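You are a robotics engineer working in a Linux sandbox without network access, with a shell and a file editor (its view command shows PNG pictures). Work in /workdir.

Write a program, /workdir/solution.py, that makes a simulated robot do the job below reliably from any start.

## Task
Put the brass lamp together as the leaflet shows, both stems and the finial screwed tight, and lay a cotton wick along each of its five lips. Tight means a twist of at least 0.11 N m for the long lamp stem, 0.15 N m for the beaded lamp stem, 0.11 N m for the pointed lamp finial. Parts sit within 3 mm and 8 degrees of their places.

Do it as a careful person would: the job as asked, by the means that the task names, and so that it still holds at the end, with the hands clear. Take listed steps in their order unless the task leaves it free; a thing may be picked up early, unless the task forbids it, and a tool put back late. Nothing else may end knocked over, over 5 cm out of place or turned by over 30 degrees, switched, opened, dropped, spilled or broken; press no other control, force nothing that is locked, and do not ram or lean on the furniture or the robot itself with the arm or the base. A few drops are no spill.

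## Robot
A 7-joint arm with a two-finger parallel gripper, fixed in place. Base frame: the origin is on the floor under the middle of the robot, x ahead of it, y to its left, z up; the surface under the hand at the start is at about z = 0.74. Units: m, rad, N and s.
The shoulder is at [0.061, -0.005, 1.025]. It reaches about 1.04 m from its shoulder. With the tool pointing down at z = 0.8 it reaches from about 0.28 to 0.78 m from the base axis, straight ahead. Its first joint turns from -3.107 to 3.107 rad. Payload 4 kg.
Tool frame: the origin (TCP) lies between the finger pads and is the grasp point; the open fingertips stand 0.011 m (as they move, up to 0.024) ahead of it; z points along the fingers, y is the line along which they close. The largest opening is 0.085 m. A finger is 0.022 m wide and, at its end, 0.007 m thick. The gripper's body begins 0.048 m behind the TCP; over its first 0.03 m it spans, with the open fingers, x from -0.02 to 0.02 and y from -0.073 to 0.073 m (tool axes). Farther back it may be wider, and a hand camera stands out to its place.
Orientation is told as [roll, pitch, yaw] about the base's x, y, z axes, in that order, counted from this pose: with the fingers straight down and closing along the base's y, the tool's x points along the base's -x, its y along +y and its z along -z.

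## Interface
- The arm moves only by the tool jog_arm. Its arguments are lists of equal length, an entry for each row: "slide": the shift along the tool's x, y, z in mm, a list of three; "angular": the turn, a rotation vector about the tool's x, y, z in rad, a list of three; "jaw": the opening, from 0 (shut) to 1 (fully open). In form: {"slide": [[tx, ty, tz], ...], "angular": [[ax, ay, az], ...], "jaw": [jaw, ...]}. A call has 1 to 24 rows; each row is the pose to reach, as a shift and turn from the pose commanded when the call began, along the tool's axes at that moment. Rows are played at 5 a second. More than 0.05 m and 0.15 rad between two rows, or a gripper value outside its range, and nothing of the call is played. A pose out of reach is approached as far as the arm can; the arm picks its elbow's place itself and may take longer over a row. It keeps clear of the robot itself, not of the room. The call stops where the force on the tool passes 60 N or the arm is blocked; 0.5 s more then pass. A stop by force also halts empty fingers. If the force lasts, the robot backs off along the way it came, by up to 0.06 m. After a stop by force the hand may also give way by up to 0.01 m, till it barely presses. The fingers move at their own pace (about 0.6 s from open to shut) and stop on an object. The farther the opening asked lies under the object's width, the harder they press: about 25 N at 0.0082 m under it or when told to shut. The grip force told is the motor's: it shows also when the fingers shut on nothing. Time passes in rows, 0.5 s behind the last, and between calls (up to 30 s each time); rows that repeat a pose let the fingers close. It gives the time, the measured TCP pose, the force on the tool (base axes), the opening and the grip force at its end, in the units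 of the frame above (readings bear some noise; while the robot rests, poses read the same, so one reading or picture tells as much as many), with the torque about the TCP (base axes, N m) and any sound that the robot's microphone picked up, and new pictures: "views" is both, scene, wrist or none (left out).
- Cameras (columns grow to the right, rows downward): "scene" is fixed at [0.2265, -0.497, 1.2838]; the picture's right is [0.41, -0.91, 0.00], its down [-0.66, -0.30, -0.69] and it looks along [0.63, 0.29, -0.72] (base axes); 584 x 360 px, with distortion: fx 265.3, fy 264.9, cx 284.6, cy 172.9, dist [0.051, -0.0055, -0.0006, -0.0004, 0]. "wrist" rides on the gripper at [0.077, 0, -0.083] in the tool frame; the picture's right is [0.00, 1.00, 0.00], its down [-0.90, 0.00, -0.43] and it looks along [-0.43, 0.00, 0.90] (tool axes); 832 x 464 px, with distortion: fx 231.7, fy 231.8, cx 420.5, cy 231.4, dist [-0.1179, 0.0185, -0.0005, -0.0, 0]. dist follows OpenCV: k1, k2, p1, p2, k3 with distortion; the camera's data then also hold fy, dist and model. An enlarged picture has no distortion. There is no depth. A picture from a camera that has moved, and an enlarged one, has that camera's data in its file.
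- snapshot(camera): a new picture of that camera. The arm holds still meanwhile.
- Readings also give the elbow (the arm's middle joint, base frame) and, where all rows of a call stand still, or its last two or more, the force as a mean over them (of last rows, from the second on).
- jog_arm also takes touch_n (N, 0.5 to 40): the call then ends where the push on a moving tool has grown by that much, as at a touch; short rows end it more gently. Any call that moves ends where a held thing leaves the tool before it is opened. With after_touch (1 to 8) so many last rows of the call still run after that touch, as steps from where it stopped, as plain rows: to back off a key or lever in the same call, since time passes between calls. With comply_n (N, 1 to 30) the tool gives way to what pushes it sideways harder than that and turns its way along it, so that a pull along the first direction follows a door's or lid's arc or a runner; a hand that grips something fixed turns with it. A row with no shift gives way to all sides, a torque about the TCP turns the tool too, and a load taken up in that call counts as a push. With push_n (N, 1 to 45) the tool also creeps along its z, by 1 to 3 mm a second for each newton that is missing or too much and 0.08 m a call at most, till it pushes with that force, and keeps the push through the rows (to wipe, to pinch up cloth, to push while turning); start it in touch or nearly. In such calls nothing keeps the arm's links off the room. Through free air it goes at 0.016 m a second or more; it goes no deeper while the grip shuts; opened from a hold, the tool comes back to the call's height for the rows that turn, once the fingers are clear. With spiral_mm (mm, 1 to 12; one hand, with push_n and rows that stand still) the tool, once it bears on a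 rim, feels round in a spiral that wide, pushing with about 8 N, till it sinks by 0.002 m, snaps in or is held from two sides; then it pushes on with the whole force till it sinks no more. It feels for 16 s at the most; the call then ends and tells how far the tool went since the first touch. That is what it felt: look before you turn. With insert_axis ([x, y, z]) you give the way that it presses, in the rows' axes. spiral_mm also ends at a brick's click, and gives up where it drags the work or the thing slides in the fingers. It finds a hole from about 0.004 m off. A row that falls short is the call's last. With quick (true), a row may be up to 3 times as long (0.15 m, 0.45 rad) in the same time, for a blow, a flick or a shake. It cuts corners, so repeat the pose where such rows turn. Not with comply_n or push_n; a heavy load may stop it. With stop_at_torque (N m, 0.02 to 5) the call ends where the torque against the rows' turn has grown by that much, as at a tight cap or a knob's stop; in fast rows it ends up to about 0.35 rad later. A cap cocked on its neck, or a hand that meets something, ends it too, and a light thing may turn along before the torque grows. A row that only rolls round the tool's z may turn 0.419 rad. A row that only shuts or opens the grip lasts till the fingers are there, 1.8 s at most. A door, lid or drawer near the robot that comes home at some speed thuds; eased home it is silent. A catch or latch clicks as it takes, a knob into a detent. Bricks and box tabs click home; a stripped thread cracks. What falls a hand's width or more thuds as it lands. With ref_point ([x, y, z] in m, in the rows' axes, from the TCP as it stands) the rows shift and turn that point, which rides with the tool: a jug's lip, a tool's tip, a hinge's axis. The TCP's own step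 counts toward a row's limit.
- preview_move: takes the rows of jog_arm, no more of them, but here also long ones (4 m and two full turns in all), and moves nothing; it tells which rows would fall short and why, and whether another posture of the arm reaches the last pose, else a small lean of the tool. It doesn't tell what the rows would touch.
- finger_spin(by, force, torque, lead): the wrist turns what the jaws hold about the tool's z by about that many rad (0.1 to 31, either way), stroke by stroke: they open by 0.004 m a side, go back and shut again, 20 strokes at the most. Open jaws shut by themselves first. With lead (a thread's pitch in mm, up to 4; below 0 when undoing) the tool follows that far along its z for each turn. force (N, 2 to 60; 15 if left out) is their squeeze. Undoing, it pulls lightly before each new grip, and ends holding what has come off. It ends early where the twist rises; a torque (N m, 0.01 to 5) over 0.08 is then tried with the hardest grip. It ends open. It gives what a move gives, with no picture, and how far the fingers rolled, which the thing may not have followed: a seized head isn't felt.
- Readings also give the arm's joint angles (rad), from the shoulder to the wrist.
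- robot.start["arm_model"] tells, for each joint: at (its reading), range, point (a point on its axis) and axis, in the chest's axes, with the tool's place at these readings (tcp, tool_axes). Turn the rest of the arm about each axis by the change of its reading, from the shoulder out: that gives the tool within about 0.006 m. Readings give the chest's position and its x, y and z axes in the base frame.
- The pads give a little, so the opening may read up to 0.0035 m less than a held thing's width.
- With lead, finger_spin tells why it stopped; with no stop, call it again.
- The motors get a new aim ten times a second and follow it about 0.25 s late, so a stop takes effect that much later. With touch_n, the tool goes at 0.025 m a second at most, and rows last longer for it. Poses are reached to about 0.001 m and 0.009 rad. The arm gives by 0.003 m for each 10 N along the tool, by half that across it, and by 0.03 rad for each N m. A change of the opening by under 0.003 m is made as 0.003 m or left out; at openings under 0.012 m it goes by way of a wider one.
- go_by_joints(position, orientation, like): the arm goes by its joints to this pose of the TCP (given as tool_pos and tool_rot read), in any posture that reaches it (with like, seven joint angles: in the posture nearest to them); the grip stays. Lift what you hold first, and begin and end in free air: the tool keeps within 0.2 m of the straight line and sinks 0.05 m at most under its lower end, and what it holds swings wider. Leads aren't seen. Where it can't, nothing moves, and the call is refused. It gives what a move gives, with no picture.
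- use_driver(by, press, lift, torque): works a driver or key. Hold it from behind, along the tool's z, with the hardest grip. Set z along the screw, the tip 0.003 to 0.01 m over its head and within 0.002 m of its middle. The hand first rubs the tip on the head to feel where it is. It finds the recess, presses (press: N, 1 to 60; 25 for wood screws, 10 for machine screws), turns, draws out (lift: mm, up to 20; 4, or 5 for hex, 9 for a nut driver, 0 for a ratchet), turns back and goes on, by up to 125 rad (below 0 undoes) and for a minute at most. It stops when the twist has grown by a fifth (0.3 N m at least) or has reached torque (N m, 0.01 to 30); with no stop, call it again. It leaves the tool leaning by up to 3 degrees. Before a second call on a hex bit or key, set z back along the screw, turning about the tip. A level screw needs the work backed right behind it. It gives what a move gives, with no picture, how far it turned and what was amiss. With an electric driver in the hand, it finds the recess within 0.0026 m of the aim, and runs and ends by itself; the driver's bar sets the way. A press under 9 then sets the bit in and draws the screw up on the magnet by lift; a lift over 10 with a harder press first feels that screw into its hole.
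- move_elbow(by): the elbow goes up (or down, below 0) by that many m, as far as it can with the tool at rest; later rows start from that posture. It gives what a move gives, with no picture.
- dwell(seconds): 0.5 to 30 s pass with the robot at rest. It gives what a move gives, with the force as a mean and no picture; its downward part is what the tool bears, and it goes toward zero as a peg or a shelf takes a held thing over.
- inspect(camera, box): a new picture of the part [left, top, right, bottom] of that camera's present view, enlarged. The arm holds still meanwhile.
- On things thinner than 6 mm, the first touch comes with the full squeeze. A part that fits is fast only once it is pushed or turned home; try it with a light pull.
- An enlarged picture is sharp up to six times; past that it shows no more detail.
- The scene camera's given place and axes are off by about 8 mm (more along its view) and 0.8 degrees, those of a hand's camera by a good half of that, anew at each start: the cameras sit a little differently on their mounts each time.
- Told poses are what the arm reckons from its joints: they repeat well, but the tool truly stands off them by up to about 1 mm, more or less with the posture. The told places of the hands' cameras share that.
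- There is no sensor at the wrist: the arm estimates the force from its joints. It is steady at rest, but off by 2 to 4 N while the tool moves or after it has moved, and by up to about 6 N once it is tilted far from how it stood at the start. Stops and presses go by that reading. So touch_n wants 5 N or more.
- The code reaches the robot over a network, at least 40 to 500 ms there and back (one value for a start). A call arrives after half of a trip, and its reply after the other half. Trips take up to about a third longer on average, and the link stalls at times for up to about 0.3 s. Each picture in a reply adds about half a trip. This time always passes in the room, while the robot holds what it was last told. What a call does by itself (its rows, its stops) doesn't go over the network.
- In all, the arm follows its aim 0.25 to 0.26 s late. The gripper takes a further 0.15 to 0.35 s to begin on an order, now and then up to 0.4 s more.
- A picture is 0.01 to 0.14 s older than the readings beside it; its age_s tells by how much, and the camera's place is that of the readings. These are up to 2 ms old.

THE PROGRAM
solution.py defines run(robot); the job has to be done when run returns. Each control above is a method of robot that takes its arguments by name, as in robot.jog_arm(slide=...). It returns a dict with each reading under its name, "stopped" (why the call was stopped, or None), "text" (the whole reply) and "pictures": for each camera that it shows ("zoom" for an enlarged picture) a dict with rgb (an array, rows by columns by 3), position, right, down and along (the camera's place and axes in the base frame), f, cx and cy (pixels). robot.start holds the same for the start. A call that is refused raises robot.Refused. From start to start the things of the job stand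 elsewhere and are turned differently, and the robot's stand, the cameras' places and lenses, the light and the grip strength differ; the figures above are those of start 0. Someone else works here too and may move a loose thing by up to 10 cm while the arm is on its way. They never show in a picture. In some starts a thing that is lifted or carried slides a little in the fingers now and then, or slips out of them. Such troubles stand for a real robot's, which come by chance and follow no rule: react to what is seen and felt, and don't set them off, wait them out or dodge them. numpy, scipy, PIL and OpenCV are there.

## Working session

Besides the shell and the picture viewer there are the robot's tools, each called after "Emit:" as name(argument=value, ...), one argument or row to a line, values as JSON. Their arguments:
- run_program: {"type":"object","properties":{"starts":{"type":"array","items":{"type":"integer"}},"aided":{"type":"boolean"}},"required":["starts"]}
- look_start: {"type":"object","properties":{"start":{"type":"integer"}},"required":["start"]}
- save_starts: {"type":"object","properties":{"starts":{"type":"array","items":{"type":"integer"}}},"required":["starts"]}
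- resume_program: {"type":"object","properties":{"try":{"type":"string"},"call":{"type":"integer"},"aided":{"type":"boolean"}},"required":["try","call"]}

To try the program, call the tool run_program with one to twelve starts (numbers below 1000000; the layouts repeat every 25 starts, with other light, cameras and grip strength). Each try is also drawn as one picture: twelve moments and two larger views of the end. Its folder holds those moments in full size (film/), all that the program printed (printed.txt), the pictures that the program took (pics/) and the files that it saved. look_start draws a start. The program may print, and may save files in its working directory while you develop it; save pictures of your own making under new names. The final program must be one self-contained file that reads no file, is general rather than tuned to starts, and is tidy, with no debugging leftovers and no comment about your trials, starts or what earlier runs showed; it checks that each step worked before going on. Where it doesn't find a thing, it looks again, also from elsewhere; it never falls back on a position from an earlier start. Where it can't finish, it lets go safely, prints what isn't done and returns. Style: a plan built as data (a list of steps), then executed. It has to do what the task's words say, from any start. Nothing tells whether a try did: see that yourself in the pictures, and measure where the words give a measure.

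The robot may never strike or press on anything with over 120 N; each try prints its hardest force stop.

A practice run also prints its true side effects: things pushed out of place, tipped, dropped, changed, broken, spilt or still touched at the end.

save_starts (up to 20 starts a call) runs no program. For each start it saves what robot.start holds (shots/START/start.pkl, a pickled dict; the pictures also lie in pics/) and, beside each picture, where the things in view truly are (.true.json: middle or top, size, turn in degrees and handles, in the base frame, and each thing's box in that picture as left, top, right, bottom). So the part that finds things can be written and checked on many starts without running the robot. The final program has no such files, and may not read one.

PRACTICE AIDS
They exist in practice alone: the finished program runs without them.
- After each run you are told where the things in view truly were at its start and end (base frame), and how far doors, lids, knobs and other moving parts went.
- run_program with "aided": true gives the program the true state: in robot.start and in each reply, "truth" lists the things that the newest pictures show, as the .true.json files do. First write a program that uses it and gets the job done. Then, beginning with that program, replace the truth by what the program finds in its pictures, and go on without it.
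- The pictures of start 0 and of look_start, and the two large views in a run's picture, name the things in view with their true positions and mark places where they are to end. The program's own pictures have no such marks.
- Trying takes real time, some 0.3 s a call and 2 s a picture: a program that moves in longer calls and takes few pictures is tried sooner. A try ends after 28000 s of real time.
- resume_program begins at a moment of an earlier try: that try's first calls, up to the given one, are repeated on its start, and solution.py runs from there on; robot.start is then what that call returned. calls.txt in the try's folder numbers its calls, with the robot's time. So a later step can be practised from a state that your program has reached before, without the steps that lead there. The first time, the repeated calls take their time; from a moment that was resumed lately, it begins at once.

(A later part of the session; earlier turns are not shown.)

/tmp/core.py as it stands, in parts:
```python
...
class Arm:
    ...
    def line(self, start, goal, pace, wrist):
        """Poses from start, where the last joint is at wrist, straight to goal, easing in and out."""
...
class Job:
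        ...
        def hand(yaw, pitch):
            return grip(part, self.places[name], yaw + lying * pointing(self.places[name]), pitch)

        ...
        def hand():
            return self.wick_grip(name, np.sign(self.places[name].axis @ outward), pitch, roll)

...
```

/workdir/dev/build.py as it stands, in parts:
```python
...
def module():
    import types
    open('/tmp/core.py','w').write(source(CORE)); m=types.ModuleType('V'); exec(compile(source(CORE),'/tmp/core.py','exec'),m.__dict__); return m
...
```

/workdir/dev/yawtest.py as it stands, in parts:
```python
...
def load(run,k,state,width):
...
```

View /tmp/a.png

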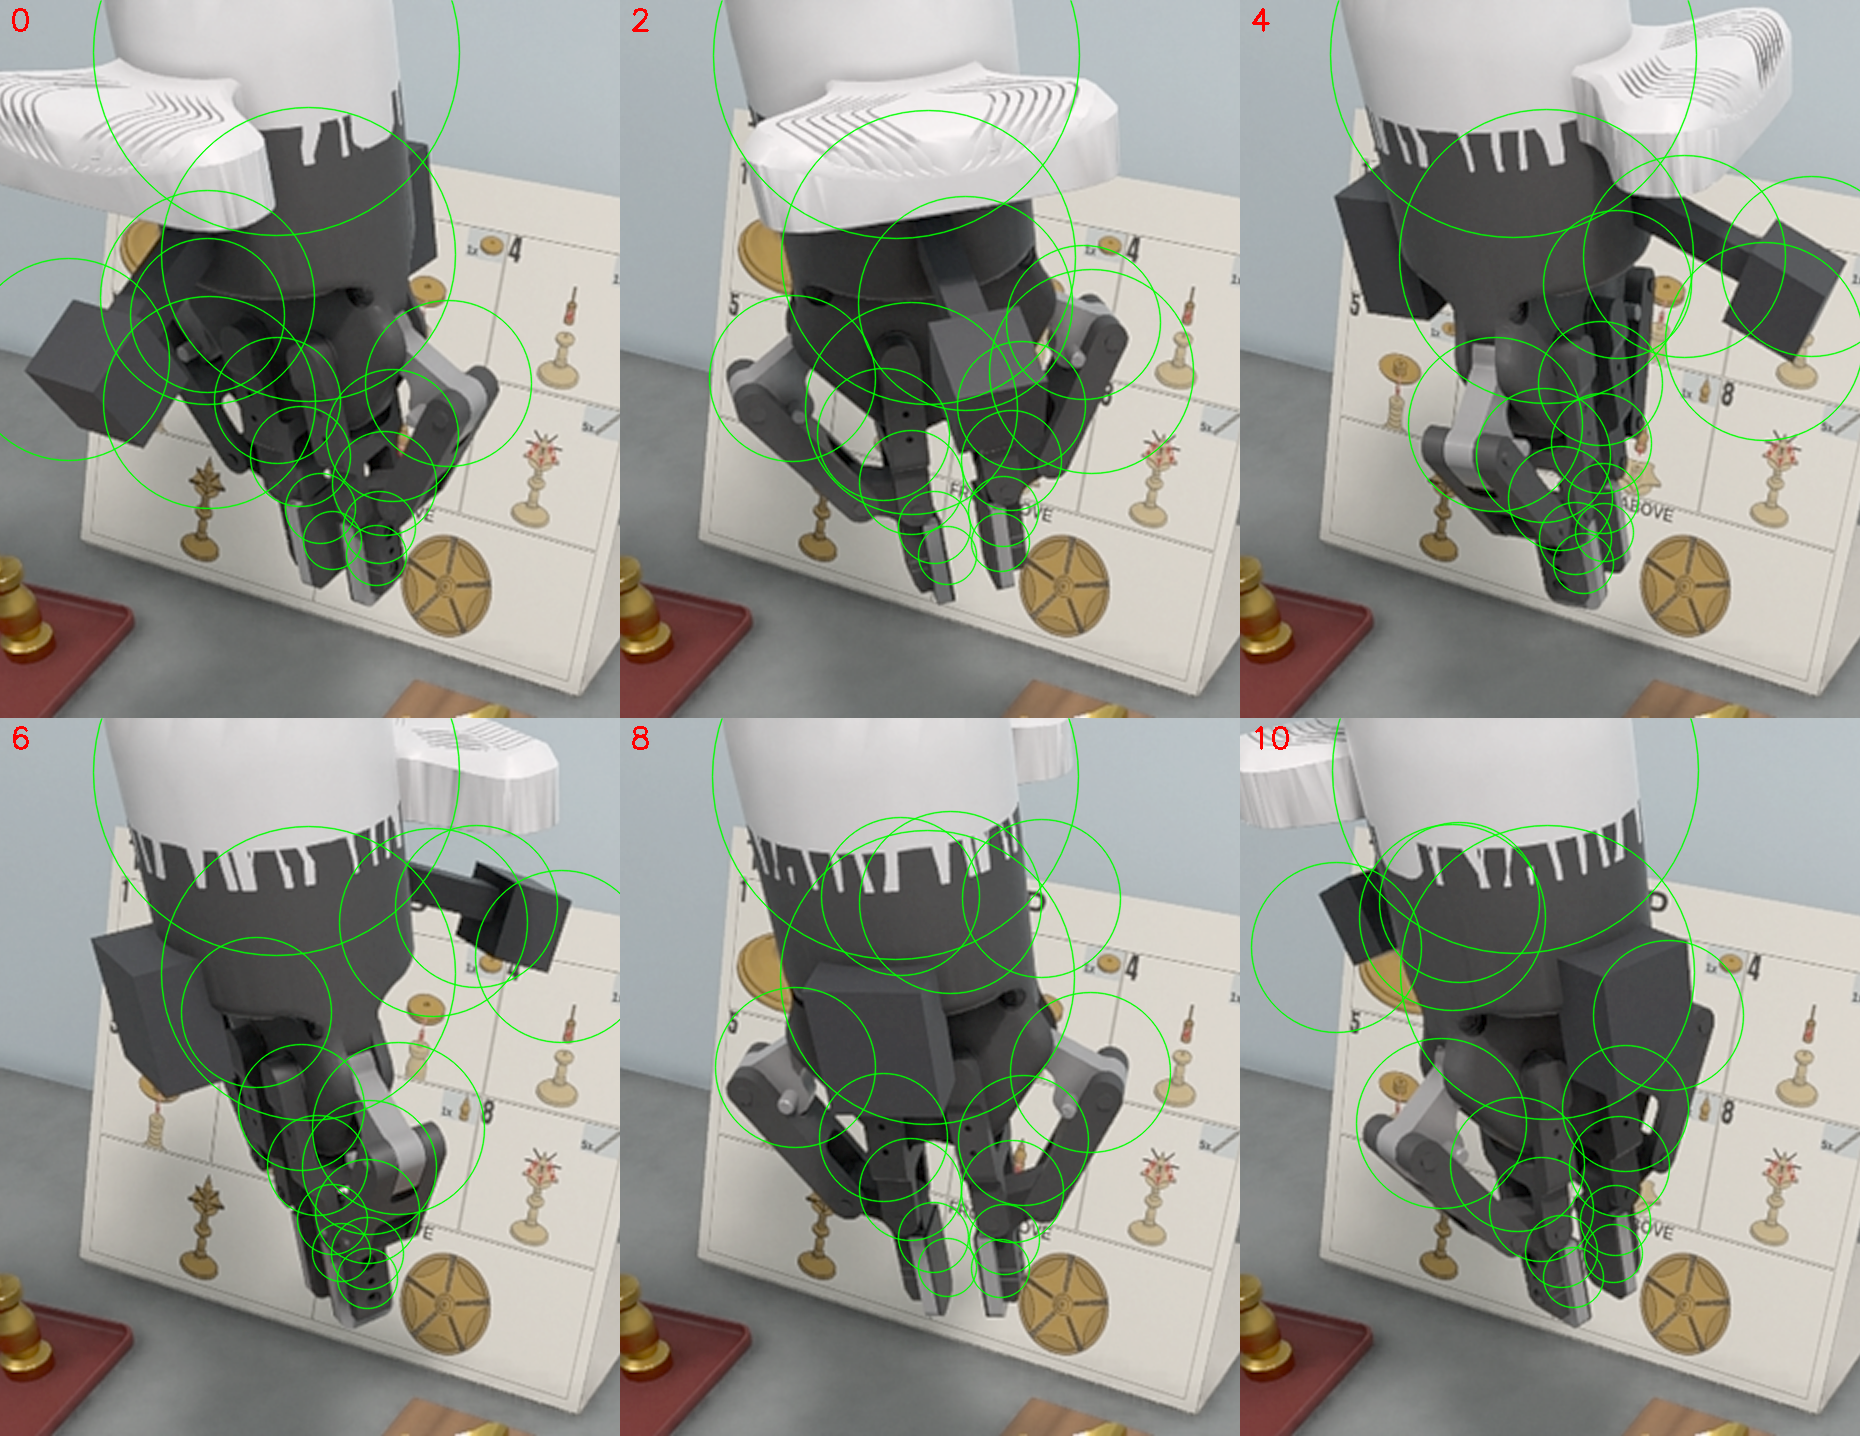

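```bash
cd /workdir; cat > /tmp/hb.py <<'E'
import sys, pickle, numpy as np, cv2
from scipy.optimize import least_squares
from scipy.spatial.transform import Rotation as Ro
sys.path.insert(0,'/workdir/dev'); import build; V=build.module()
D=pickle.load(open('/workdir/runs/063_start0/hand.pkl','rb'))
def proj(pic,P,c=np.zeros(6)):
    d=(P-np.array(pic['position'])-c[:3])@Ro.from_rotvec(c[3:]).as_matrix(); v=np.c_[d@pic['right'],d@pic['down'],d@pic['along']]
    return np.array([pic['cx'],pic['cy']])+pic['f']*v[:,:2]/v[:,2:]
order=[0,2,4,6,8,10]
def raw(i,x,y):
    k=order.index(i); e=D[i]; c=(2*proj(e['pic'],(e['p']+np.array([0,0,0.09]))[None])[0]).astype(int); x0=np.clip(c[0]-310,0,1168-620)
    return np.array([x-620*(k%3)+x0,y-718*(k//3)])/2-0.25
T={'box top A':{6:(93,938),8:(798,985),10:(1608,975)},
   'box top B':{6:(128,961),8:(918,991),10:(1690,938)},
   'box bot A':{6:(125,1060),8:(815,1107),10:(1632,1101)},
   'box bot B':{6:(160,1093),8:(928,1118),10:(1700,1062)},
   'cam 1':{0:(26,370),2:(958,400),4:(1795,305)},
   'cam 2':{0:(108,398),2:(1048,383),4:(1845,262)},
   'cam 3':{0:(73,299),2:(929,320),4:(1752,262)},
   'cam 4':{0:(150,325),2:(1020,308),4:(1800,222)},
   'knuckle':{0:(478,385),2:(1107,335)},
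}
names=list(T)
def res(x):
    c=x[:6]; P=x[6:].reshape(-1,3); r=[c[:3]/0.008*0.5,c[3:]/0.014*0.5]
    for n,p in zip(names,P):
        for i,uv in T[n].items(): e=D[i]; r.append(proj(e['pic'],(e['p']+e['R']@p)[None],c)[0]-raw(i,*uv))
    # fingertips' middle
    for i,uv in {0:(340,592),2:(975,593),4:(1598,590),6:(347,1308),8:(965,1314),10:(1596,1310)}.items():
        e=D[i]; r.append(0.5*(proj(e['pic'],(e['p']+e['R']@[0,0,0.024])[None],c)[0]-raw(i,*uv)))
    return np.concatenate(r)
s=least_squares(res,np.zeros(6+3*len(names)),loss='soft_l1')
np.set_printoptions(suppress=True,precision=1,linewidth=160)
print(s.x[:3]*1000,s.x[3:6]*57.3); print(s.fun)
for n,p in zip(names,s.x[6:].reshape(-1,3)): print(n,p*1000)
np.save('/tmp/c.npy',s.x[:6])
E
python3 /tmp/hb.py
```

```text
[-5.1 -7.1 -9.6] [ 1.5 -1.8 -0.1]
[-0.3 -0.4 -0.6  1.  -1.1 -0.  -0.7 -0.5  1.2  1.9 -1.1 -0.4  0.3  3.3 -1.  -2.3  0.5 -0.  -1.1 -0.6  8.2  4.4 -3.  -0.4 -1.  -0.   2.2 -1.  -0.6  1.5  1.4
  0.1 -1.9 -0.2 15.7 -0.1 -0.3 -2.1  1.4 -0.  -0.2  5.7  1.  -0.2 -1.3  2.   0.7 -1.7 -0.9 -0.5  8.7  0.7 -3.2  0.  -0.1  3.5 -0.3 -6.3  3.8 -0.1 -0.1 -0.1
 -0.8  0.3  2.   0.4  2.4 -0.5 -0.4 -0.2]
box top A [ -53.7  -17.9 -118.5]
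box top B [ -54.7   13.4 -119.5]
box bot A [-54.7 -17.2 -82.9]
box bot B [-55.2  12.  -83.3]
cam 1 [  95.5   14.4 -101.2]
cam 2 [ 94.1 -11.3 -99.9]
cam 3 [  74.5   14.4 -112.2]
cam 4 [  77.8  -14.2 -112.3]
knuckle [ -2.8 -59.9 -68.5]
```

```bash
cd /workdir; cat > /tmp/hw.py <<'E'
import sys, pickle, numpy as np, cv2, itertools
from scipy.spatial.transform import Rotation as Ro
D=pickle.load(open('/workdir/runs/063_start0/hand.pkl','rb')); c=np.load('/tmp/c.npy')
def proj(pic,P):
    d=(P-np.array(pic['position'])-c[:3])@Ro.from_rotvec(c[3:]).as_matrix(); v=np.c_[d@pic['right'],d@pic['down'],d@pic['along']]
    return np.array([pic['cx'],pic['cy']])+pic['f']*v[:,:2]/v[:,2:]
BOX=[((-55,-30),(-16,16),(-119,-80)),((35,69),(-46,46),(-158,-133)),((65,101),(-15,15),(-114,-78))]
CYL=[(38,-95),(38,-130),(38,-165),(42,-200)]
ims=[]
for i in map(int,sys.argv[1:]):
    e=D[i]; im=e['pic']['rgb'][:,:,::-1].copy(); im=cv2.resize(im,None,fx=2,fy=2,interpolation=cv2.INTER_CUBIC); im=(255*(im/255.)**0.7).astype(np.uint8)
    f=lambda P: (2*proj(e['pic'],e['p']+np.array(P)/1000@e['R'].T)+0.5).round().astype(np.int32)
    for b in BOX:
        C=list(itertools.product(*b)); q=f(C)
        for a,bb in itertools.combinations(range(8),2):
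            if bin(a^bb).count('1')==1: cv2.line(im,tuple(q[a].tolist()),tuple(q[bb].tolist()),(0,200,0),1,cv2.LINE_AA)
    for r,z in CYL:
        t=np.linspace(0,6.283,40); cv2.polylines(im,[f(np.c_[r*np.cos(t),r*np.sin(t),z+0*t])],True,(255,0,255),1,cv2.LINE_AA)
    cc=f([[0,0,-90]])[0]; H,W=im.shape[:2]; x0=np.clip(cc[0]-310,0,W-620); im=im[:520,x0:x0+620]
    cv2.putText(im,str(i),(10,30),0,1,(0,0,255),2); ims.append(im)
cv2.imwrite('/tmp/a.png',np.vstack([np.hstack(ims[k:k+3]) for k in range(0,len(ims),3)]))
E
python3 /tmp/hw.py 1 2 5 11 12 15
```

```text
(no output)
```

View /tmp/a.png

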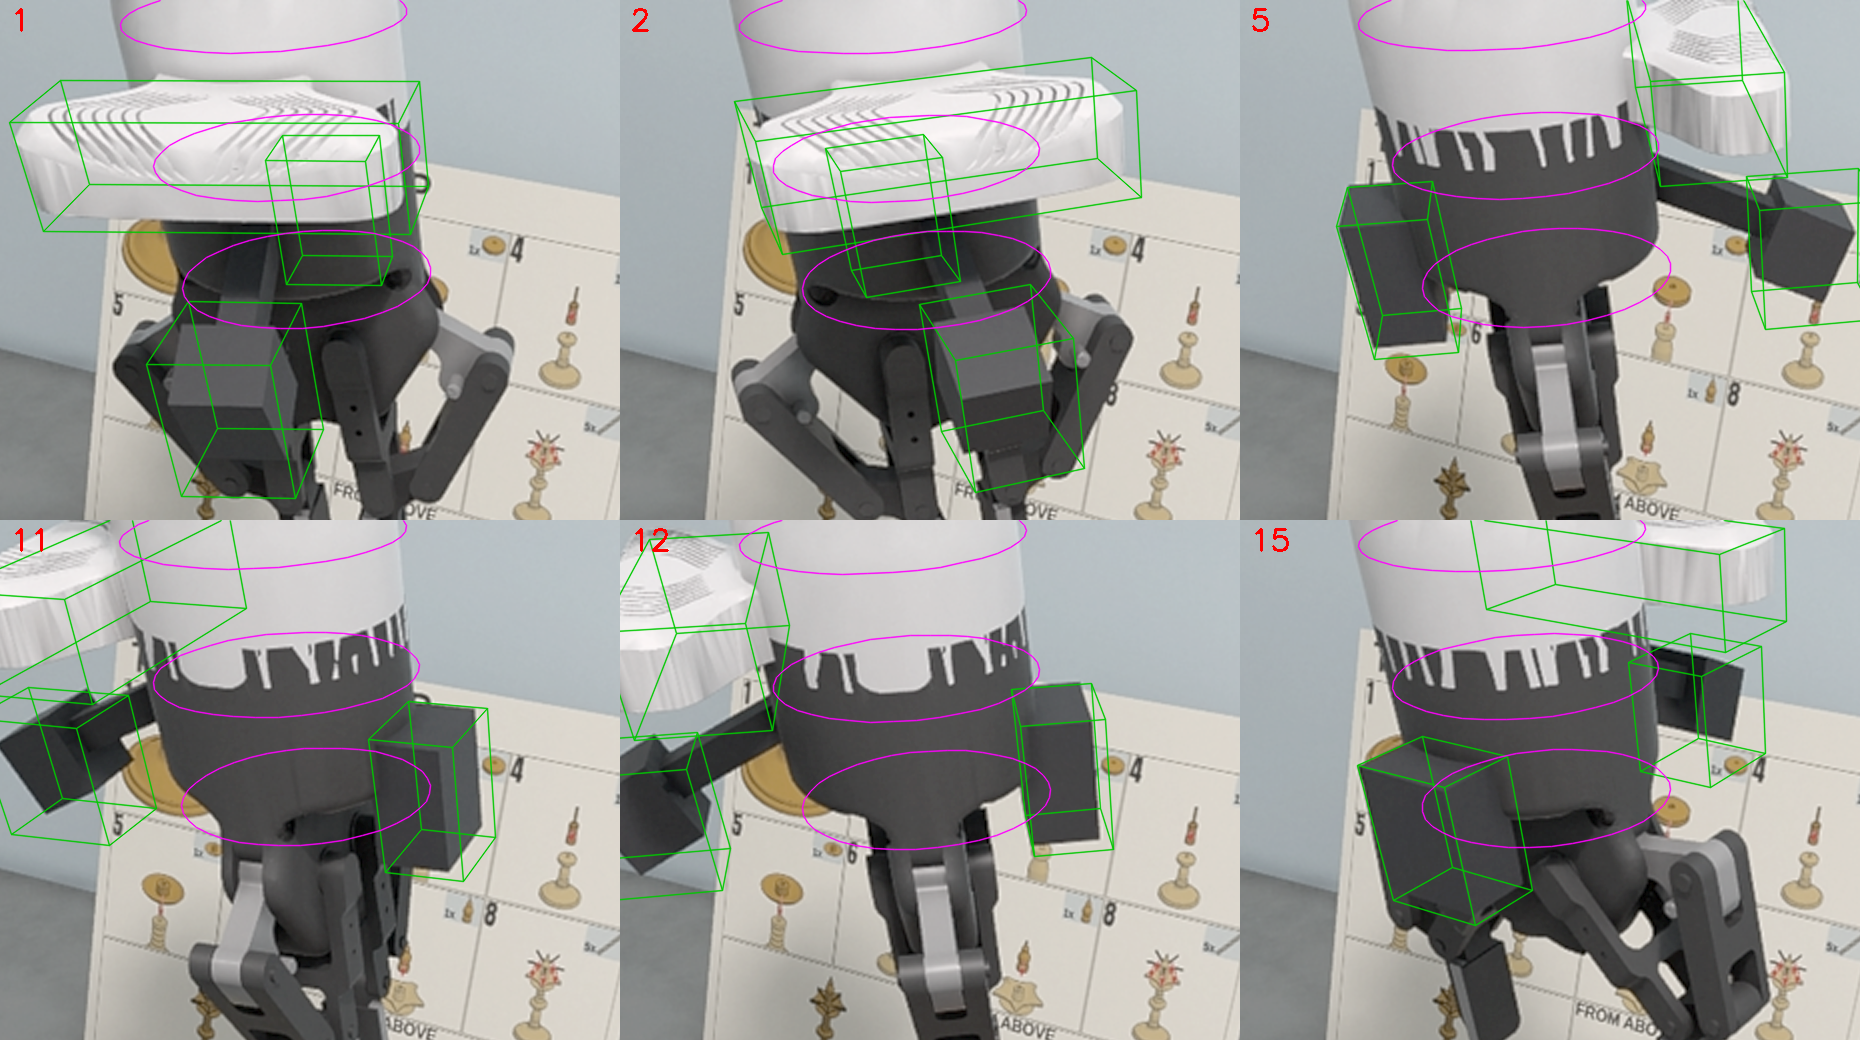

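```bash
cd /workdir
cd runs/062_start78; python3 - <<'E'
import cv2, numpy as np
n=['d326_identify','d330_sight','d332_sight','d339_sight','d341_sight','d349_identify','d352_sight','d354_sight','d354_measure']
ims=[]
for k in n:
    im=cv2.resize(cv2.imread(k+'.jpg'),(560,312)); cv2.putText(im,k,(5,20),0,0.6,(0,0,255),2); ims.append(im)
cv2.imwrite('/tmp/a.png',np.vstack([np.hstack(ims[i:i+3]) for i in range(0,9,3)]))
E
cd /workdir; grep -n "^def \|^class \|^[A-Z_]* = " dev/p1_vision.py dev/p1b_parts.py | cut -c1-170
```

```text
dev/p1_vision.py:16:MM = 0.001
dev/p1_vision.py:17:UP = np.array([0.0, 0.0, 1.0])
dev/p1_vision.py:18:TABLE = 0.74
dev/p1_vision.py:19:LYING = 0.7
dev/p1_vision.py:20:FINGERS_DOWN = np.diag([-1.0, 1.0, -1.0])
dev/p1_vision.py:25:def turn(vector):
dev/p1_vision.py:29:def turn_vector(matrix):
dev/p1_vision.py:33:def unit(v):
dev/p1_vision.py:37:def turn_onto(a, b):
dev/p1_vision.py:45:def wrap(angle, period=2 * np.pi):
dev/p1_vision.py:49:def heading(angle):
dev/p1_vision.py:53:def flat(v):
dev/p1_vision.py:57:def crossing(eye, point, other_eye, other_point):
dev/p1_vision.py:63:class Pose:
dev/p1_vision.py:95:def finger_reach(width):
dev/p1_vision.py:103:class Turned:
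dev/p1_vision.py:179:class Star:
dev/p1_vision.py:213:class Stack:
dev/p1_vision.py:242:def screened(points, eye, screens):
dev/p1_vision.py:253:class View:
dev/p1_vision.py:355:def outline(view, shape, pose, screens=()):
dev/p1_vision.py:366:def nudged(pose, change, pivot):
dev/p1_vision.py:372:def solve_step(slopes, misses, weights, offset, spread, softness):
dev/p1_vision.py:386:def fit(views, shape, pose, spread, search=2 * MM, screens=(), pivot=None, axes=np.eye(3)):
dev/p1_vision.py:416:def best_of(fits, enough=SURE):
dev/p1_vision.py:426:def calibrate(views, shape, pose, mount):
dev/p1_vision.py:456:def silhouette(view, shape, pose, zoom, margin):
dev/p1_vision.py:467:def overlap(view, shape, pose, reach):
dev/p1_vision.py:482:def blobs(view, colour, level):
dev/p1_vision.py:501:def triangulated(shape, near, pose, far, other):
dev/p1_vision.py:510:def levelled(views, shape, found, screens=()):
dev/p1_vision.py:519:def raised_to(level, view, shape, pose):
dev/p1_vision.py:526:def locate(view, shape, pose, reach, screens=()):
dev/p1_vision.py:549:def guesses(view, shape, points):
dev/p1_vision.py:562:def twist(view, shape, pose):
dev/p1_vision.py:574:def believed(view, shape, found):
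dev/p1b_parts.py:5:FOOT = Turned([(0, 0), (63.6, 0), (63.7, 5.4), (57.9, 7.3), (56.7, 11.2), (40, 19), (24, 27), (17.5, 35), (19.6, 36.3),
dev/p1b_parts.py:7:LONG_STEM = Turned([(0, 0), (16.9, 0), (16.9, 10.7), (11, 14.4), (14.9, 24), (14.9, 40), (9.8, 55.5), (14.9, 60),
dev/p1b_parts.py:9:RING = Turned([(4.5, 0), (14, 0), (26.1, 2), (28, 4), (28, 12), (26.1, 14), (12, 16), (4.5, 16), (4.5, 0)], [4, 7])
dev/p1b_parts.py:10:BEADED_STEM = Turned([(0, 0), (14.9, 0), (14.9, 10.8), (10, 14.5), (13.1, 18.6), (9, 23.5), (13.1, 28.7), (9, 34),
dev/p1b_parts.py:13:DISH = Turned([(4.5, 0), (25, 0), (36, 3), (40.1, 8.9), (34, 5), (11.5, 3), (11.5, 18), (4.5, 18), (4.5, 0)], [6, 7])
dev/p1b_parts.py:14:BOWL = Star([(0, 62.1, 13.5), (2, 61.9, 13.5), (3, 61.7, 13.7), (4, 60.6, 14.3), (5, 59.3, 15.1), (6, 58.1, 15.9),
dev/p1b_parts.py:18:FINIAL = Turned([(0, 0), (12.9, 0), (12.9, 10.8), (8.2, 14.3), (13.4, 22), (13.4, 31), (6.6, 43.9), (8, 48.2),
dev/p1b_parts.py:20:WICK = Turned([(0, 0), (2.6, 0), (2.6, 47), (0, 47)], [], 'cotton')
```

View /tmp/a.png

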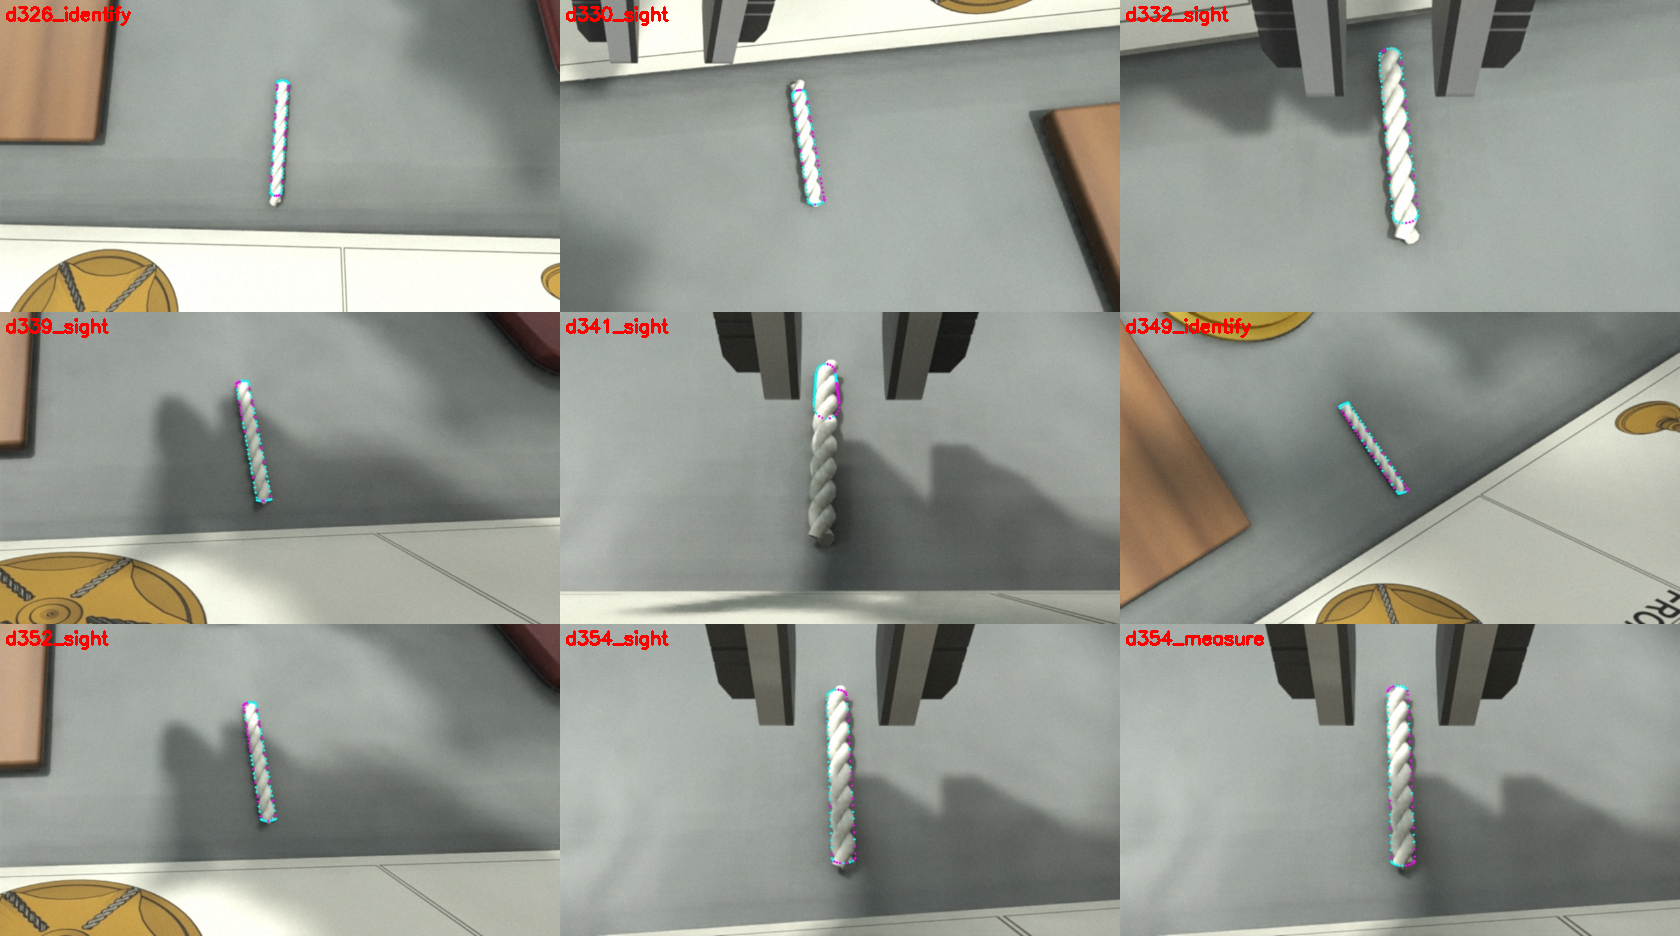

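```bash
cd /workdir; sed -n 60,178p dev/p1_vision.py; sed -n 210,252p dev/p1_vision.py
```

```text
    return eye + shares[0] * (point - eye)


class Pose:
    """A frame: its origin p and the matrix R whose columns are its axes."""

    def __init__(self, p, R=None):
        self.p = np.array(p, float)
        self.R = np.eye(3) if R is None else np.array(R, float)

    def __matmul__(self, other):
        return Pose(self.p + self.R @ other.p, self.R @ other.R)

    def inverse(self):
        return Pose(-self.R.T @ self.p, self.R.T)

    def apply(self, points):
        return np.asarray(points) @ self.R.T + self.p

    def shifted(self, shift):
        return Pose(self.p + shift, self.R)

    @property
    def axis(self):
        return self.R[:, 2]

    @property
    def tilt(self):
        return np.arccos(np.clip(self.R[2, 2], -1, 1))

    @property
    def yaw(self):
        return np.arctan2(self.R[1, 0], self.R[0, 0])


def finger_reach(width):
    """How far the fingertips stand ahead of the TCP at this opening."""
    link = 57.15 * MM
    return 24 * MM - link + np.sqrt(link ** 2 - (width / 2 - 6 * MM) ** 2)


# ---------------------------------------------------------------- shapes

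class Turned:
    """A turned body: (radius, height) in mm from its underside outward and up, with its sharp creases."""
    CELL = 0.2 * MM
    period = 0.0

    def __init__(self, profile, creases=(), colour='brass'):
        self.profile = np.array(profile, float) * MM
        self.creases, self.colour = set(creases), colour
        self.radius, self.height = self.profile.max(0)
        solid = np.zeros((int(self.height / self.CELL) + 3, int(self.radius / self.CELL) + 3), np.uint8)
        cv2.fillPoly(solid, [np.round(self.profile / self.CELL).astype(np.int32)], 1)
        self.solid = cv2.erode(solid, np.ones((5, 5), np.uint8))
        self.middle = UP * self.CELL * np.average(np.arange(len(solid)), weights=solid @ np.arange(solid.shape[1]))
        a = np.linspace(0, 2 * np.pi, 20, endpoint=False)
        rings = [np.c_[r * np.cos(a), r * np.sin(a), np.full(len(a), z)] for r, z in self.profile]
        self.patches = [np.vstack(pair) for pair in zip(rings, rings[1:])]

    def stances(self):
        """The poses in which the body can rest on the plane z = 0, with its middle over the origin."""
        section = np.vstack([self.profile, self.profile * [-1, 1]])
        hull = ConvexHull(section)
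        for (a, b), (out, up, level) in zip(section[hull.simplices], hull.equations):
            share = (self.middle[::2] - a) @ (b - a) / ((b - a) @ (b - a))
            if out > -1e-6 and up < 0.9 and 0 < share < 1 and np.linalg.norm(b - a) > 6 * MM:
                R = turn_onto(np.array([out, 0, up]), -UP)
                pose = Pose(-flat(R @ self.middle) - level * UP, R)
                count = 1 if abs(out) < 1e-6 else 24
                yield from (Pose([0, 0, 0], turn(UP * 2 * np.pi * k / count)) @ pose for k in range(count))

    def hides(self, points, eye):
        """Which points (body frame) the body covers from the eye."""
        ray = unit(eye - points)
        steps = np.arange(1 * MM, np.hypot(2 * self.radius, self.height), 1 * MM)
        nearest = -np.sum((points - [0, 0, self.height / 2]) * ray, 1)
        begin = np.maximum(nearest - np.hypot(self.radius, self.height / 2), 0)
        q = points[:, None] + ray[:, None] * (begin[:, None] + steps)[..., None]
        i = np.round(q[..., 2] / self.CELL).astype(int)
        j = np.round(np.hypot(q[..., 0], q[..., 1]) / self.CELL).astype(int)
        within = (i >= 0) & (i < self.solid.shape[0]) & (j < self.solid.shape[1])
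        return (self.solid[i * within, j * within] * within).any(1)

    def contour(self, eye):
        """Points and tangents (body frame) of the edges that show from the eye."""
        rz, reach, side = self.profile, np.hypot(eye[0], eye[1]), np.arctan2(eye[1], eye[0])
        along = np.diff(rz, axis=0)
        normal = unit(np.c_[along[:, 1], -along[:, 0]])
        points, tangents = [], []

        def facing(k, angles):
            return normal[k, 0] * (reach * np.cos(angles - side) - rz[k, 0]) + normal[k, 1] * (eye[2] - rz[k, 1]) > 0

        for k in range(1, len(rz) - 1):
            r, z = rz[k]
            if r < 2.5 * MM or along[k - 1, 0] * along[k, 1] - along[k - 1, 1] * along[k, 0] <= 0:
                continue
            angles = np.linspace(0, 2 * np.pi, int(16 + r / (0.45 * MM)), endpoint=False)
            below, above = facing(k - 1, angles), facing(k, angles)
            a = angles[below | above if k in self.creases else below != above]
            points.append(np.c_[r * np.cos(a), r * np.sin(a), np.full(len(a), z)])
            tangents.append(np.c_[-np.sin(a), np.cos(a), np.zeros(len(a))])
        for k in range(len(along)):
            count = int(np.linalg.norm(along[k]) / (1.8 * MM))
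            if count == 0 or normal[k, 0] < 0.1:
                continue
            cosine = (normal[k, 0] * rz[k, 0] - normal[k, 1] * (eye[2] - rz[k, 1])) / (normal[k, 0] * reach + 1e-12)
            if abs(cosine) > 0.98:
                continue
            r, z = (rz[k] + along[k] * (np.arange(count)[:, None] + 0.5) / count).T
            for a in side + np.arccos(cosine) * np.array([-1, 1]):
                points.append(np.c_[r * np.cos(a), r * np.sin(a), z])
                tangents.append(np.tile(unit(along[k, 0] * heading(a) + along[k, 1] * UP), (count, 1)))
        points, tangents = np.vstack(points), np.vstack(tangents)
        shown = ~self.hides(points, eye)
        return points[shown], tangents[shown]


        return np.vstack([points[shown], self.rim[clear]]), np.vstack([tangents[shown], along[clear]])


class Stack:
    """Shapes, each at its pose, that stand as one thing."""
    colour = 'brass'

    def __init__(self, members):
        self.members = list(members)
        self.period = max(shape.period for shape, _ in self.members)
        self.patches = [pose.apply(patch) for shape, pose in self.members for patch in shape.patches]
        self.radius = max(shape.radius for shape, _ in self.members)
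        self.height = np.vstack(self.patches)[:, 2].max()
        self.middle = UP * self.height / 2

    def stances(self):
        count = 12 if self.period else 1
        return (Pose([0, 0, 0], turn(UP * self.period * k / count)) for k in range(count))

    def hides(self, points, eye):
        return screened(points, eye, self.members)

    def contour(self, eye):
        points, tangents = [], []
        for k, (shape, pose) in enumerate(self.members):
            p, t = shape.contour(pose.inverse().apply(eye))
            shown = ~screened(pose.apply(p), eye, self.members[:k] + self.members[k + 1:])
            points.append(pose.apply(p[shown]))
            tangents.append(t[shown] @ pose.R.T)
        return np.vstack(points), np.vstack(tangents)


def screened(points, eye, screens):
    """Which points are covered from the eye by any of the (shape, pose) screens."""
    covered = np.zeros(len(points), bool)
    for shape, pose in screens:
        back = pose.inverse()
        covered |= shape.hides(back.apply(points), back.apply(eye))
    return covered


# ---------------------------------------------------------------- pictures
```

```bash
cd /workdir; sed -n 253,425p dev/p1_vision.py; sed -n 456,576p dev/p1_vision.py
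```

```text
class View:
    """A picture with its camera; hand and width tell where the fingers are, grey what the colour cast is."""

    def __init__(self, picture, hand=None, width=0.085, grey=(1, 1, 1)):
        u, _, vt = np.linalg.svd(np.c_[picture['right'], picture['down'], picture['along']])
        self.camera = self.told = Pose(picture['position'], u @ vt)
        self.hand, self.width = hand, width
        self.distance = max(self.camera.p[2] - TABLE, 0.1)
        self.focal = np.array([picture['f'], picture.get('fy', picture['f'])])
        self.centre = np.array([picture['cx'], picture['cy']])
        self.dist = np.array(picture.get('dist', np.zeros(5)), float)
        self.rgb = picture['rgb']
        self.size = np.array(self.rgb.shape[1::-1])
        self.colours = cv2.GaussianBlur((self.rgb / np.array(grey)).astype(np.float32), (0, 0), 0.7)
        self.maps = {}
        r, g, b = cv2.split(self.colours)
        self.channels = cv2.merge([0.2 * (r + g + b), g - b, r - g])
        self.grain = 1.0 + np.median(np.linalg.norm(np.diff(self.channels[::4], axis=1)[:, ::4], axis=2))

    def project(self, points):
        q = (np.asarray(points) - self.camera.p) @ self.camera.R
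        depth = np.maximum(q[..., 2], 1e-3)
        x, y = q[..., 0] / depth, q[..., 1] / depth
        k1, k2, p1, p2, _ = self.dist
        r2 = np.minimum(x * x + y * y, 9.0)
        gain = 1 + k1 * r2 + k2 * r2 * r2
        return np.stack([x * gain + 2 * p1 * x * y + p2 * (r2 + 2 * x * x),
                         y * gain + p1 * (r2 + 2 * y * y) + 2 * p2 * x * y], -1) * self.focal + self.centre

    def on_plane(self, pixels, z):
        """Where the pixels' rays meet the level z."""
        K = np.array([[self.focal[0], 0, self.centre[0]], [0, self.focal[1], self.centre[1]], [0, 0, 1]])
        pixels = np.asarray(pixels, float).reshape(-1, 1, 2)
        xy = cv2.undistortPointsIter(pixels, K, self.dist, None, None, (3, 30, 1e-6))
        rays = np.c_[xy[:, 0], np.ones(len(xy))] @ self.camera.R.T
        return self.camera.p + rays * (z - self.camera.p[2]) / np.minimum(rays[:, 2:], -1e-3)

    def scale(self, point):
        """Pixels per metre near the point."""
        return self.focal[0] / np.linalg.norm(point - self.camera.p)

    def shows(self, points, margin=4):
        """Which points lie in the picture and are not behind the gripper."""
        pixels = self.project(points)
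        shown = np.all((pixels > margin) & (pixels < self.size - margin), axis=-1)
        shown &= (points - self.camera.p) @ self.camera.axis > 0.02
        if self.hand is not None:
            to_hand = self.hand.inverse()
            q, eye, tip = to_hand.apply(points), to_hand.apply(self.camera.p), finger_reach(self.width)
            for x in (12 * MM, 0.0, -12 * MM):
                share = (eye[0] - x) / np.maximum(eye[0] - q[:, 0], 1e-6)
                _, y, z = (eye + (q - eye) * share[:, None]).T
                beyond = np.abs(y) - self.width / 2
                finger = (z < tip + 1.5 * MM) & (beyond > -0.4 * MM) & (beyond < 9 * MM + 0.9 * (tip - z))
                gap = np.interp(z, [-50 * MM, tip - 42 * MM], [5 * MM, self.width / 2 + 2 * MM])
                knuckle = (z < tip - 42 * MM) & (np.abs(y) > gap) & (np.abs(y) < 0.08)
                shown &= ~((share < 1) & (finger | knuckle))
        return shown

    def likeness(self, colour):
        """How much each pixel looks like brass or like a strip of cotton, from 0 to 1."""
        if colour not in self.maps:
            r, g, b = cv2.split(self.colours)
            yellow = (g - b) / (g + 10)
            if colour == 'brass':
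                hue = (g - b) / (np.maximum(r - b, 0) + 10)
                glare = 0.6 * (np.minimum(r, g) > 240)
                like = np.maximum.reduce([(yellow - 0.3) / 0.2, (hue - 0.55) / 0.15 * (yellow > 0.15), glare])
            else:
                pale = np.minimum(r, b)
                size = min(5 + 2 * int(12 * MM * self.focal[0] / self.distance), 151)
                ground = cv2.medianBlur(np.minimum(pale, 255).astype(np.uint8), size)
                like = np.minimum((pale - ground) / (pale + 25) - 0.08, 0.33 - np.abs(r - b) / (r + 10)) / 0.12
            self.maps[colour] = np.clip(like, 0, 1).astype(np.float32)
        return self.maps[colour]

    def slopes(self, pixels, normals, span, colour):
        """Strength of the colour change across each edge point, every half pixel within the span."""
        channels = self.channels if colour == 'brass' else np.float32(25 * self.grain) * self.likeness(colour)
        steps = np.arange(-span - 1, span + 1.01, 0.5)
        sideways = np.c_[-normals[:, 1], normals[:, 0]]
        total = 0
        for aside in (-1.5, 0.0, 1.5):
            q = (pixels[:, None] + sideways[:, None] * aside + normals[:, None] * steps[:, None]).astype(np.float32)
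            samples = cv2.remap(channels, q, None, cv2.INTER_LINEAR, borderMode=cv2.BORDER_REPLICATE)
            total = total + np.atleast_3d(samples)
        return steps[1:-1], np.linalg.norm(total[:, 2:] - total[:, :-2], axis=2) / 3

    def edges(self, pixels, normals, span, colour='brass'):
        """For each point the distance along its normal to the likeliest edge, and a weight from 0 to 1."""
        steps, slope = self.slopes(pixels, normals, span, colour)
        inner = slope[:, 1:-1]
        peaks = (inner >= slope[:, 2:]) & (inner > slope[:, :-2])
        merit = np.sqrt(inner) * np.exp(-0.5 * (steps[1:-1] / (0.6 * span)) ** 2) * peaks
        best, rows = merit.argmax(1) + 1, np.arange(len(pixels))
        before, at, after = slope[rows, best - 1], slope[rows, best], slope[rows, best + 1]
        offset = steps[best] + np.clip(0.25 * (before - after) / np.minimum(before - 2 * at + after, -1e-6), -0.5, 0.5)
        return offset, np.clip(at / self.grain - 1, 0, 2) / 2 * peaks.any(1)


# ---------------------------------------------------------------- fitting shapes to pictures

def outline(view, shape, pose, screens=()):
    """The shape's edge points (body frame) that the view can show, with their pixels and normals."""
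    points, tangents = shape.contour(pose.inverse().apply(view.camera.p))
    world = pose.apply(points)
    shown = view.shows(world) & ~screened(world, view.camera.p, screens)
    points, tangents = points[shown], tangents[shown]
    pixels = view.project(pose.apply(points))
    along = unit(view.project(pose.apply(points + 0.2 * MM * tangents)) - pixels)
    return points, pixels, np.c_[along[:, 1], -along[:, 0]]


def nudged(pose, change, pivot):
    """The pose shifted by change[:3] and turned by change[3:] about its pivot (body frame)."""
    R = turn(change[3:]) @ pose.R
    return Pose(pose.apply(pivot) + change[:3] - R @ pivot, R)


def solve_step(slopes, misses, weights, offset, spread, softness):
    """A robust Gauss-Newton step; offset is the way gone from the prior, spread its standard deviation."""
    step, prior = np.zeros(len(spread)), 1 / np.maximum(spread, 1e-7) ** 2
    for _ in range(5):
        w = weights / (1 + ((misses - slopes @ step) / softness) ** 2) ** 2 / (4 + softness ** 2)
        stiffness = slopes.T @ (slopes * w[:, None]) + np.diag(prior)
        step = np.linalg.solve(stiffness, slopes.T @ (w * misses) - prior * offset)
    return step


Fit = namedtuple('Fit', 'pose quality count')
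FAIR, DOUBTFUL, SURE = 0.5, 0.56, 0.75


def fit(views, shape, pose, spread, search=2 * MM, screens=(), pivot=None, axes=np.eye(3)):
    """Draws the shape's edges onto those of the views. Quality is the share of them that is found there.

    Spread tells how far the pose may shift along the axes and turn about them, round the pivot."""
    pivot = shape.middle if pivot is None else pivot
    spread, change, basis = np.array(spread, float), np.zeros(6), np.kron(np.eye(2), axes)
    scale = views[0].scale(pose.p)
    finest = max(1.5, (0.35 * MM if shape.colour == 'brass' else 1.2 * MM) * scale)
    widest = max(finest, search * scale)
    for span in [widest] + [s for s in widest * 0.6 ** np.arange(8) if s > finest] + [finest] * 2:
        slopes, misses, weights = [], [], []
        now = nudged(pose, basis @ change, pivot)
        for view in views:
            points, pixels, normals = outline(view, shape, now, screens)
            if len(points) < 8:
                continue
            miss, weight = view.edges(pixels, normals, span, shape.colour)
            moved = [view.project(nudged(pose, basis @ (change + 1e-5 * e), pivot).apply(points)) for e in np.eye(6)]
            slopes.append(np.array([np.sum((m - pixels) * normals, 1) for m in moved]).T / 1e-5)
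            misses.append(miss)
            weights.append(weight)
        if not slopes:
            return Fit(pose, 0.0, 0)
        slopes, misses, weights = np.vstack(slopes), np.concatenate(misses), np.concatenate(weights)
        step = solve_step(slopes, misses, weights, change, spread, span / 2)
        change += step
    found = weights * (np.abs(misses - slopes @ step) < 0.5 * finest)
    return Fit(nudged(pose, basis @ change, pivot), found.sum() / max(len(found), 40), len(found))


def best_of(fits, enough=SURE):
    """The best of the fits, which are worked out only until one is plainly right."""
    best = None
    for one in fits:
        best = one if best is None or one.quality > best.quality else best
        if best.quality > enough:
            break
    return best


def silhouette(view, shape, pose, zoom, margin):
    """The shape's filled picture at that zoom, and the view's pixel at its corner."""
    polygons = [view.project(pose.apply(patch)) * zoom for patch in shape.patches]
    corner = np.floor(np.vstack(polygons).min(0)) - margin
    size = np.minimum(np.vstack(polygons).max(0) - corner + margin + 2, 900).astype(int)
    mask = np.zeros(size[::-1], np.uint8)
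    for polygon in polygons:
        cv2.fillConvexPoly(mask, cv2.convexHull(np.round((polygon - corner) * 16).astype(np.int32)), 1, cv2.LINE_8, 4)
    return mask, corner


def overlap(view, shape, pose, reach):
    """Slides the shape's silhouette over the picture's colours; gives the best score (1 at most) and pose."""
    middle = pose.apply(shape.middle)
    zoom = min(2.0, np.clip(45 / shape.radius, 700, 1800) / view.scale(middle))
    band, slack = (int(np.ceil(d * zoom * view.scale(middle))) for d in (4 * MM, reach))
    inside, corner = silhouette(view, shape, pose, zoom, band)
    around = cv2.dilate(inside, cv2.getStructuringElement(cv2.MORPH_ELLIPSE, (2 * band + 1,) * 2)) - inside
    template = (inside / max(inside.sum(), 1) - around / max(around.sum(), 1)).astype(np.float32)
    size = tuple(int(n) + 2 * slack for n in inside.shape[::-1])
    region = cv2.warpAffine(view.likeness(shape.colour), np.c_[np.eye(2) * zoom, slack - corner], size, borderValue=0.4)
    _, score, _, best = cv2.minMaxLoc(cv2.matchTemplate(region, template, cv2.TM_CCORR))
    moved = view.on_plane(view.project(middle) + (np.array(best) - slack) / zoom, middle[2])[0]
    return score, pose.shifted(moved - middle)


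def blobs(view, colour, level):
    """Points at that level for each patch of the colour that is of a size with the lamp's parts."""
    mask = (view.likeness(colour) > 0.5).astype(np.uint8)
    if colour == 'brass':
        for operation in (cv2.MORPH_CLOSE, cv2.MORPH_OPEN):
            mask = cv2.morphologyEx(mask, operation, np.ones((3, 3)))
    count, labels = cv2.connectedComponents(mask)
    for label in np.flatnonzero(np.bincount(labels.ravel(), minlength=count)[1:] >= 15) + 1:
        pixels = np.argwhere(labels == label)[:, ::-1]
        points = view.on_plane(pixels[::1 + len(pixels) // 300], level)
        width, length = sorted(cv2.minAreaRect(points[:, :2].astype(np.float32))[1])
        if colour == 'brass':
            sized = width > 15 * MM and length < 0.4
        else:
            sized = width < 14 * MM and 30 * MM < length < 60 * MM
        if sized and view.shows(points).mean() > 0.6:
            yield points


def triangulated(shape, near, pose, far, other):
    """Poses that agree with what each of two views makes of the shape: by its middle, and by its two ends."""
    middle, low, high = (crossing(near.camera.p, pose.apply(point), far.camera.p, other.apply(point))
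                         for point in (shape.middle, 0 * UP, shape.height * UP))
    R = turn_onto(pose.axis, unit(high - low)) @ pose.R
    poses = [pose.shifted(middle - pose.apply(shape.middle)), Pose((low + high - R[:, 2] * shape.height) / 2, R)]
    return poses[::-1] if pose.tilt > LYING else poses[:1]


def levelled(views, shape, found, screens=()):
    """The fit made plumb, if it nearly is and the pictures bear that out."""
    if found.pose.tilt > 0.05:
        return found
    start = nudged(found.pose, np.r_[0, 0, 0, turn_vector(turn_onto(found.pose.axis, UP))], shape.middle)
    plumb = fit(views, shape, start, [4 * MM] * 3 + [0, 0, 0.2], 1 * MM, screens)
    return plumb if plumb.quality > found.quality - 0.08 else found


def raised_to(level, view, shape, pose):
    """The pose, brought toward the camera by as much as the shape would otherwise reach below the level."""
    sunk = max(level - pose.apply(np.vstack(shape.patches))[:, 2].min(), 0)
    ray = view.camera.p - pose.apply(shape.middle)
    return pose.shifted(ray * sunk / ray[2])


def locate(view, shape, pose, reach, screens=()):
    """The fit of a thing that rests somewhere within reach of the pose, level or askew."""
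    def fitted(start):
        return fit([view], shape, start, [4 * MM] * 3 + [0.1, 0.1, 0.2], 2.5 * MM, screens)

    def variants(pose):
        if pose.tilt > LYING:
            yield from (pose.shifted(slide * pose.axis) for slide in (4 * MM, -4 * MM))
            across = unit(np.cross(pose.axis, UP))
            turns = [slope * across for slope in (0.15, -0.15, 0.35, -0.35)] + [0.1 * UP, -0.1 * UP]
        else:
            turns = [0.25 * heading(k * np.pi / 4) for k in range(8) if shape.radius > shape.height]
        rises = [np.r_[rise * MM * UP, 0, 0, 0] for rise in (4, -4, 8, 12, -8, 16)]
        for change in rises + [np.r_[4 * MM * UP, one] for one in turns]:
            yield overlap(view, shape, nudged(pose, change, shape.middle), 8 * MM)[1]

    slid = overlap(view, shape, overlap(view, shape, pose, reach)[1], 3 * MM)[1]
    found = best_of(map(fitted, itertools.chain([slid, pose], variants(slid))))
    if pose.tilt > LYING and 0.2 < found.quality < 0.6:
        found = best_of(itertools.chain([found], map(fitted, variants(found.pose))))
    return levelled([view], shape, found, screens)


def guesses(view, shape, points):
    """The shape's likeliest stances on the patch of colour at these points, with their scores, best first."""
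    pixel, reach = view.project(points.mean(0)), np.ptp(points, axis=0).max() / 2 + 5 * MM
    ground, best = points[0, 2] - (3 * MM if shape.colour == 'cotton' else 11 * MM), {}
    lengthwise = np.linalg.svd(points - points.mean(0), full_matrices=False)[2][0] * (shape.colour == 'brass')
    for stance in shape.stances():
        pose = stance.shifted(flat(view.on_plane(pixel, ground + stance.apply(shape.middle)[2])[0]) + ground * UP)
        score, pose = overlap(view, shape, pose, min(reach, 0.08))
        kind = round(stance.tilt, 2), stance.axis @ lengthwise > 0.01
        best[kind] = max(best.get(kind, (-1, None)), (score, pose), key=lambda guess: guess[0])
    return sorted((overlap(view, shape, pose, 4 * MM) for _, pose in best.values()), key=lambda guess: -guess[0])


def twist(view, shape, pose):
    """How plainly the cord's strands show: the share of the shading on its back and flanks that repeats with them."""
    along = np.arange(3 * MM, shape.height - 3 * MM, 0.4 * MM)
    across = np.outer([-0.85, 0, 0.85], shape.radius * unit(np.cross(pose.axis, view.camera.p - pose.p)))
    pixels = view.project(pose.apply(along[:, None] * UP) + across[:, None]).astype(np.float32)
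    shade = np.log(cv2.remap(view.colours, pixels, None, cv2.INTER_LINEAR).sum(2) + 20)
    shade -= gaussian_filter1d(shade, 6)
    waves = np.exp(2j * np.pi * along[:, None] / (np.arange(5.5, 7.0, 0.1) * MM))
    shares = 2 * np.abs(shade @ waves / len(along)) ** 2 / (shade.var(1, keepdims=True) + 0.01 ** 2)
    return shares.mean(0).max()


def believed(view, shape, found):
    """Whether the fit is good enough to be the thing; a wick also has to show its strands."""
    return found.quality > FAIR and (shape.colour == 'brass' or twist(view, shape, found.pose) > 0.28)
```

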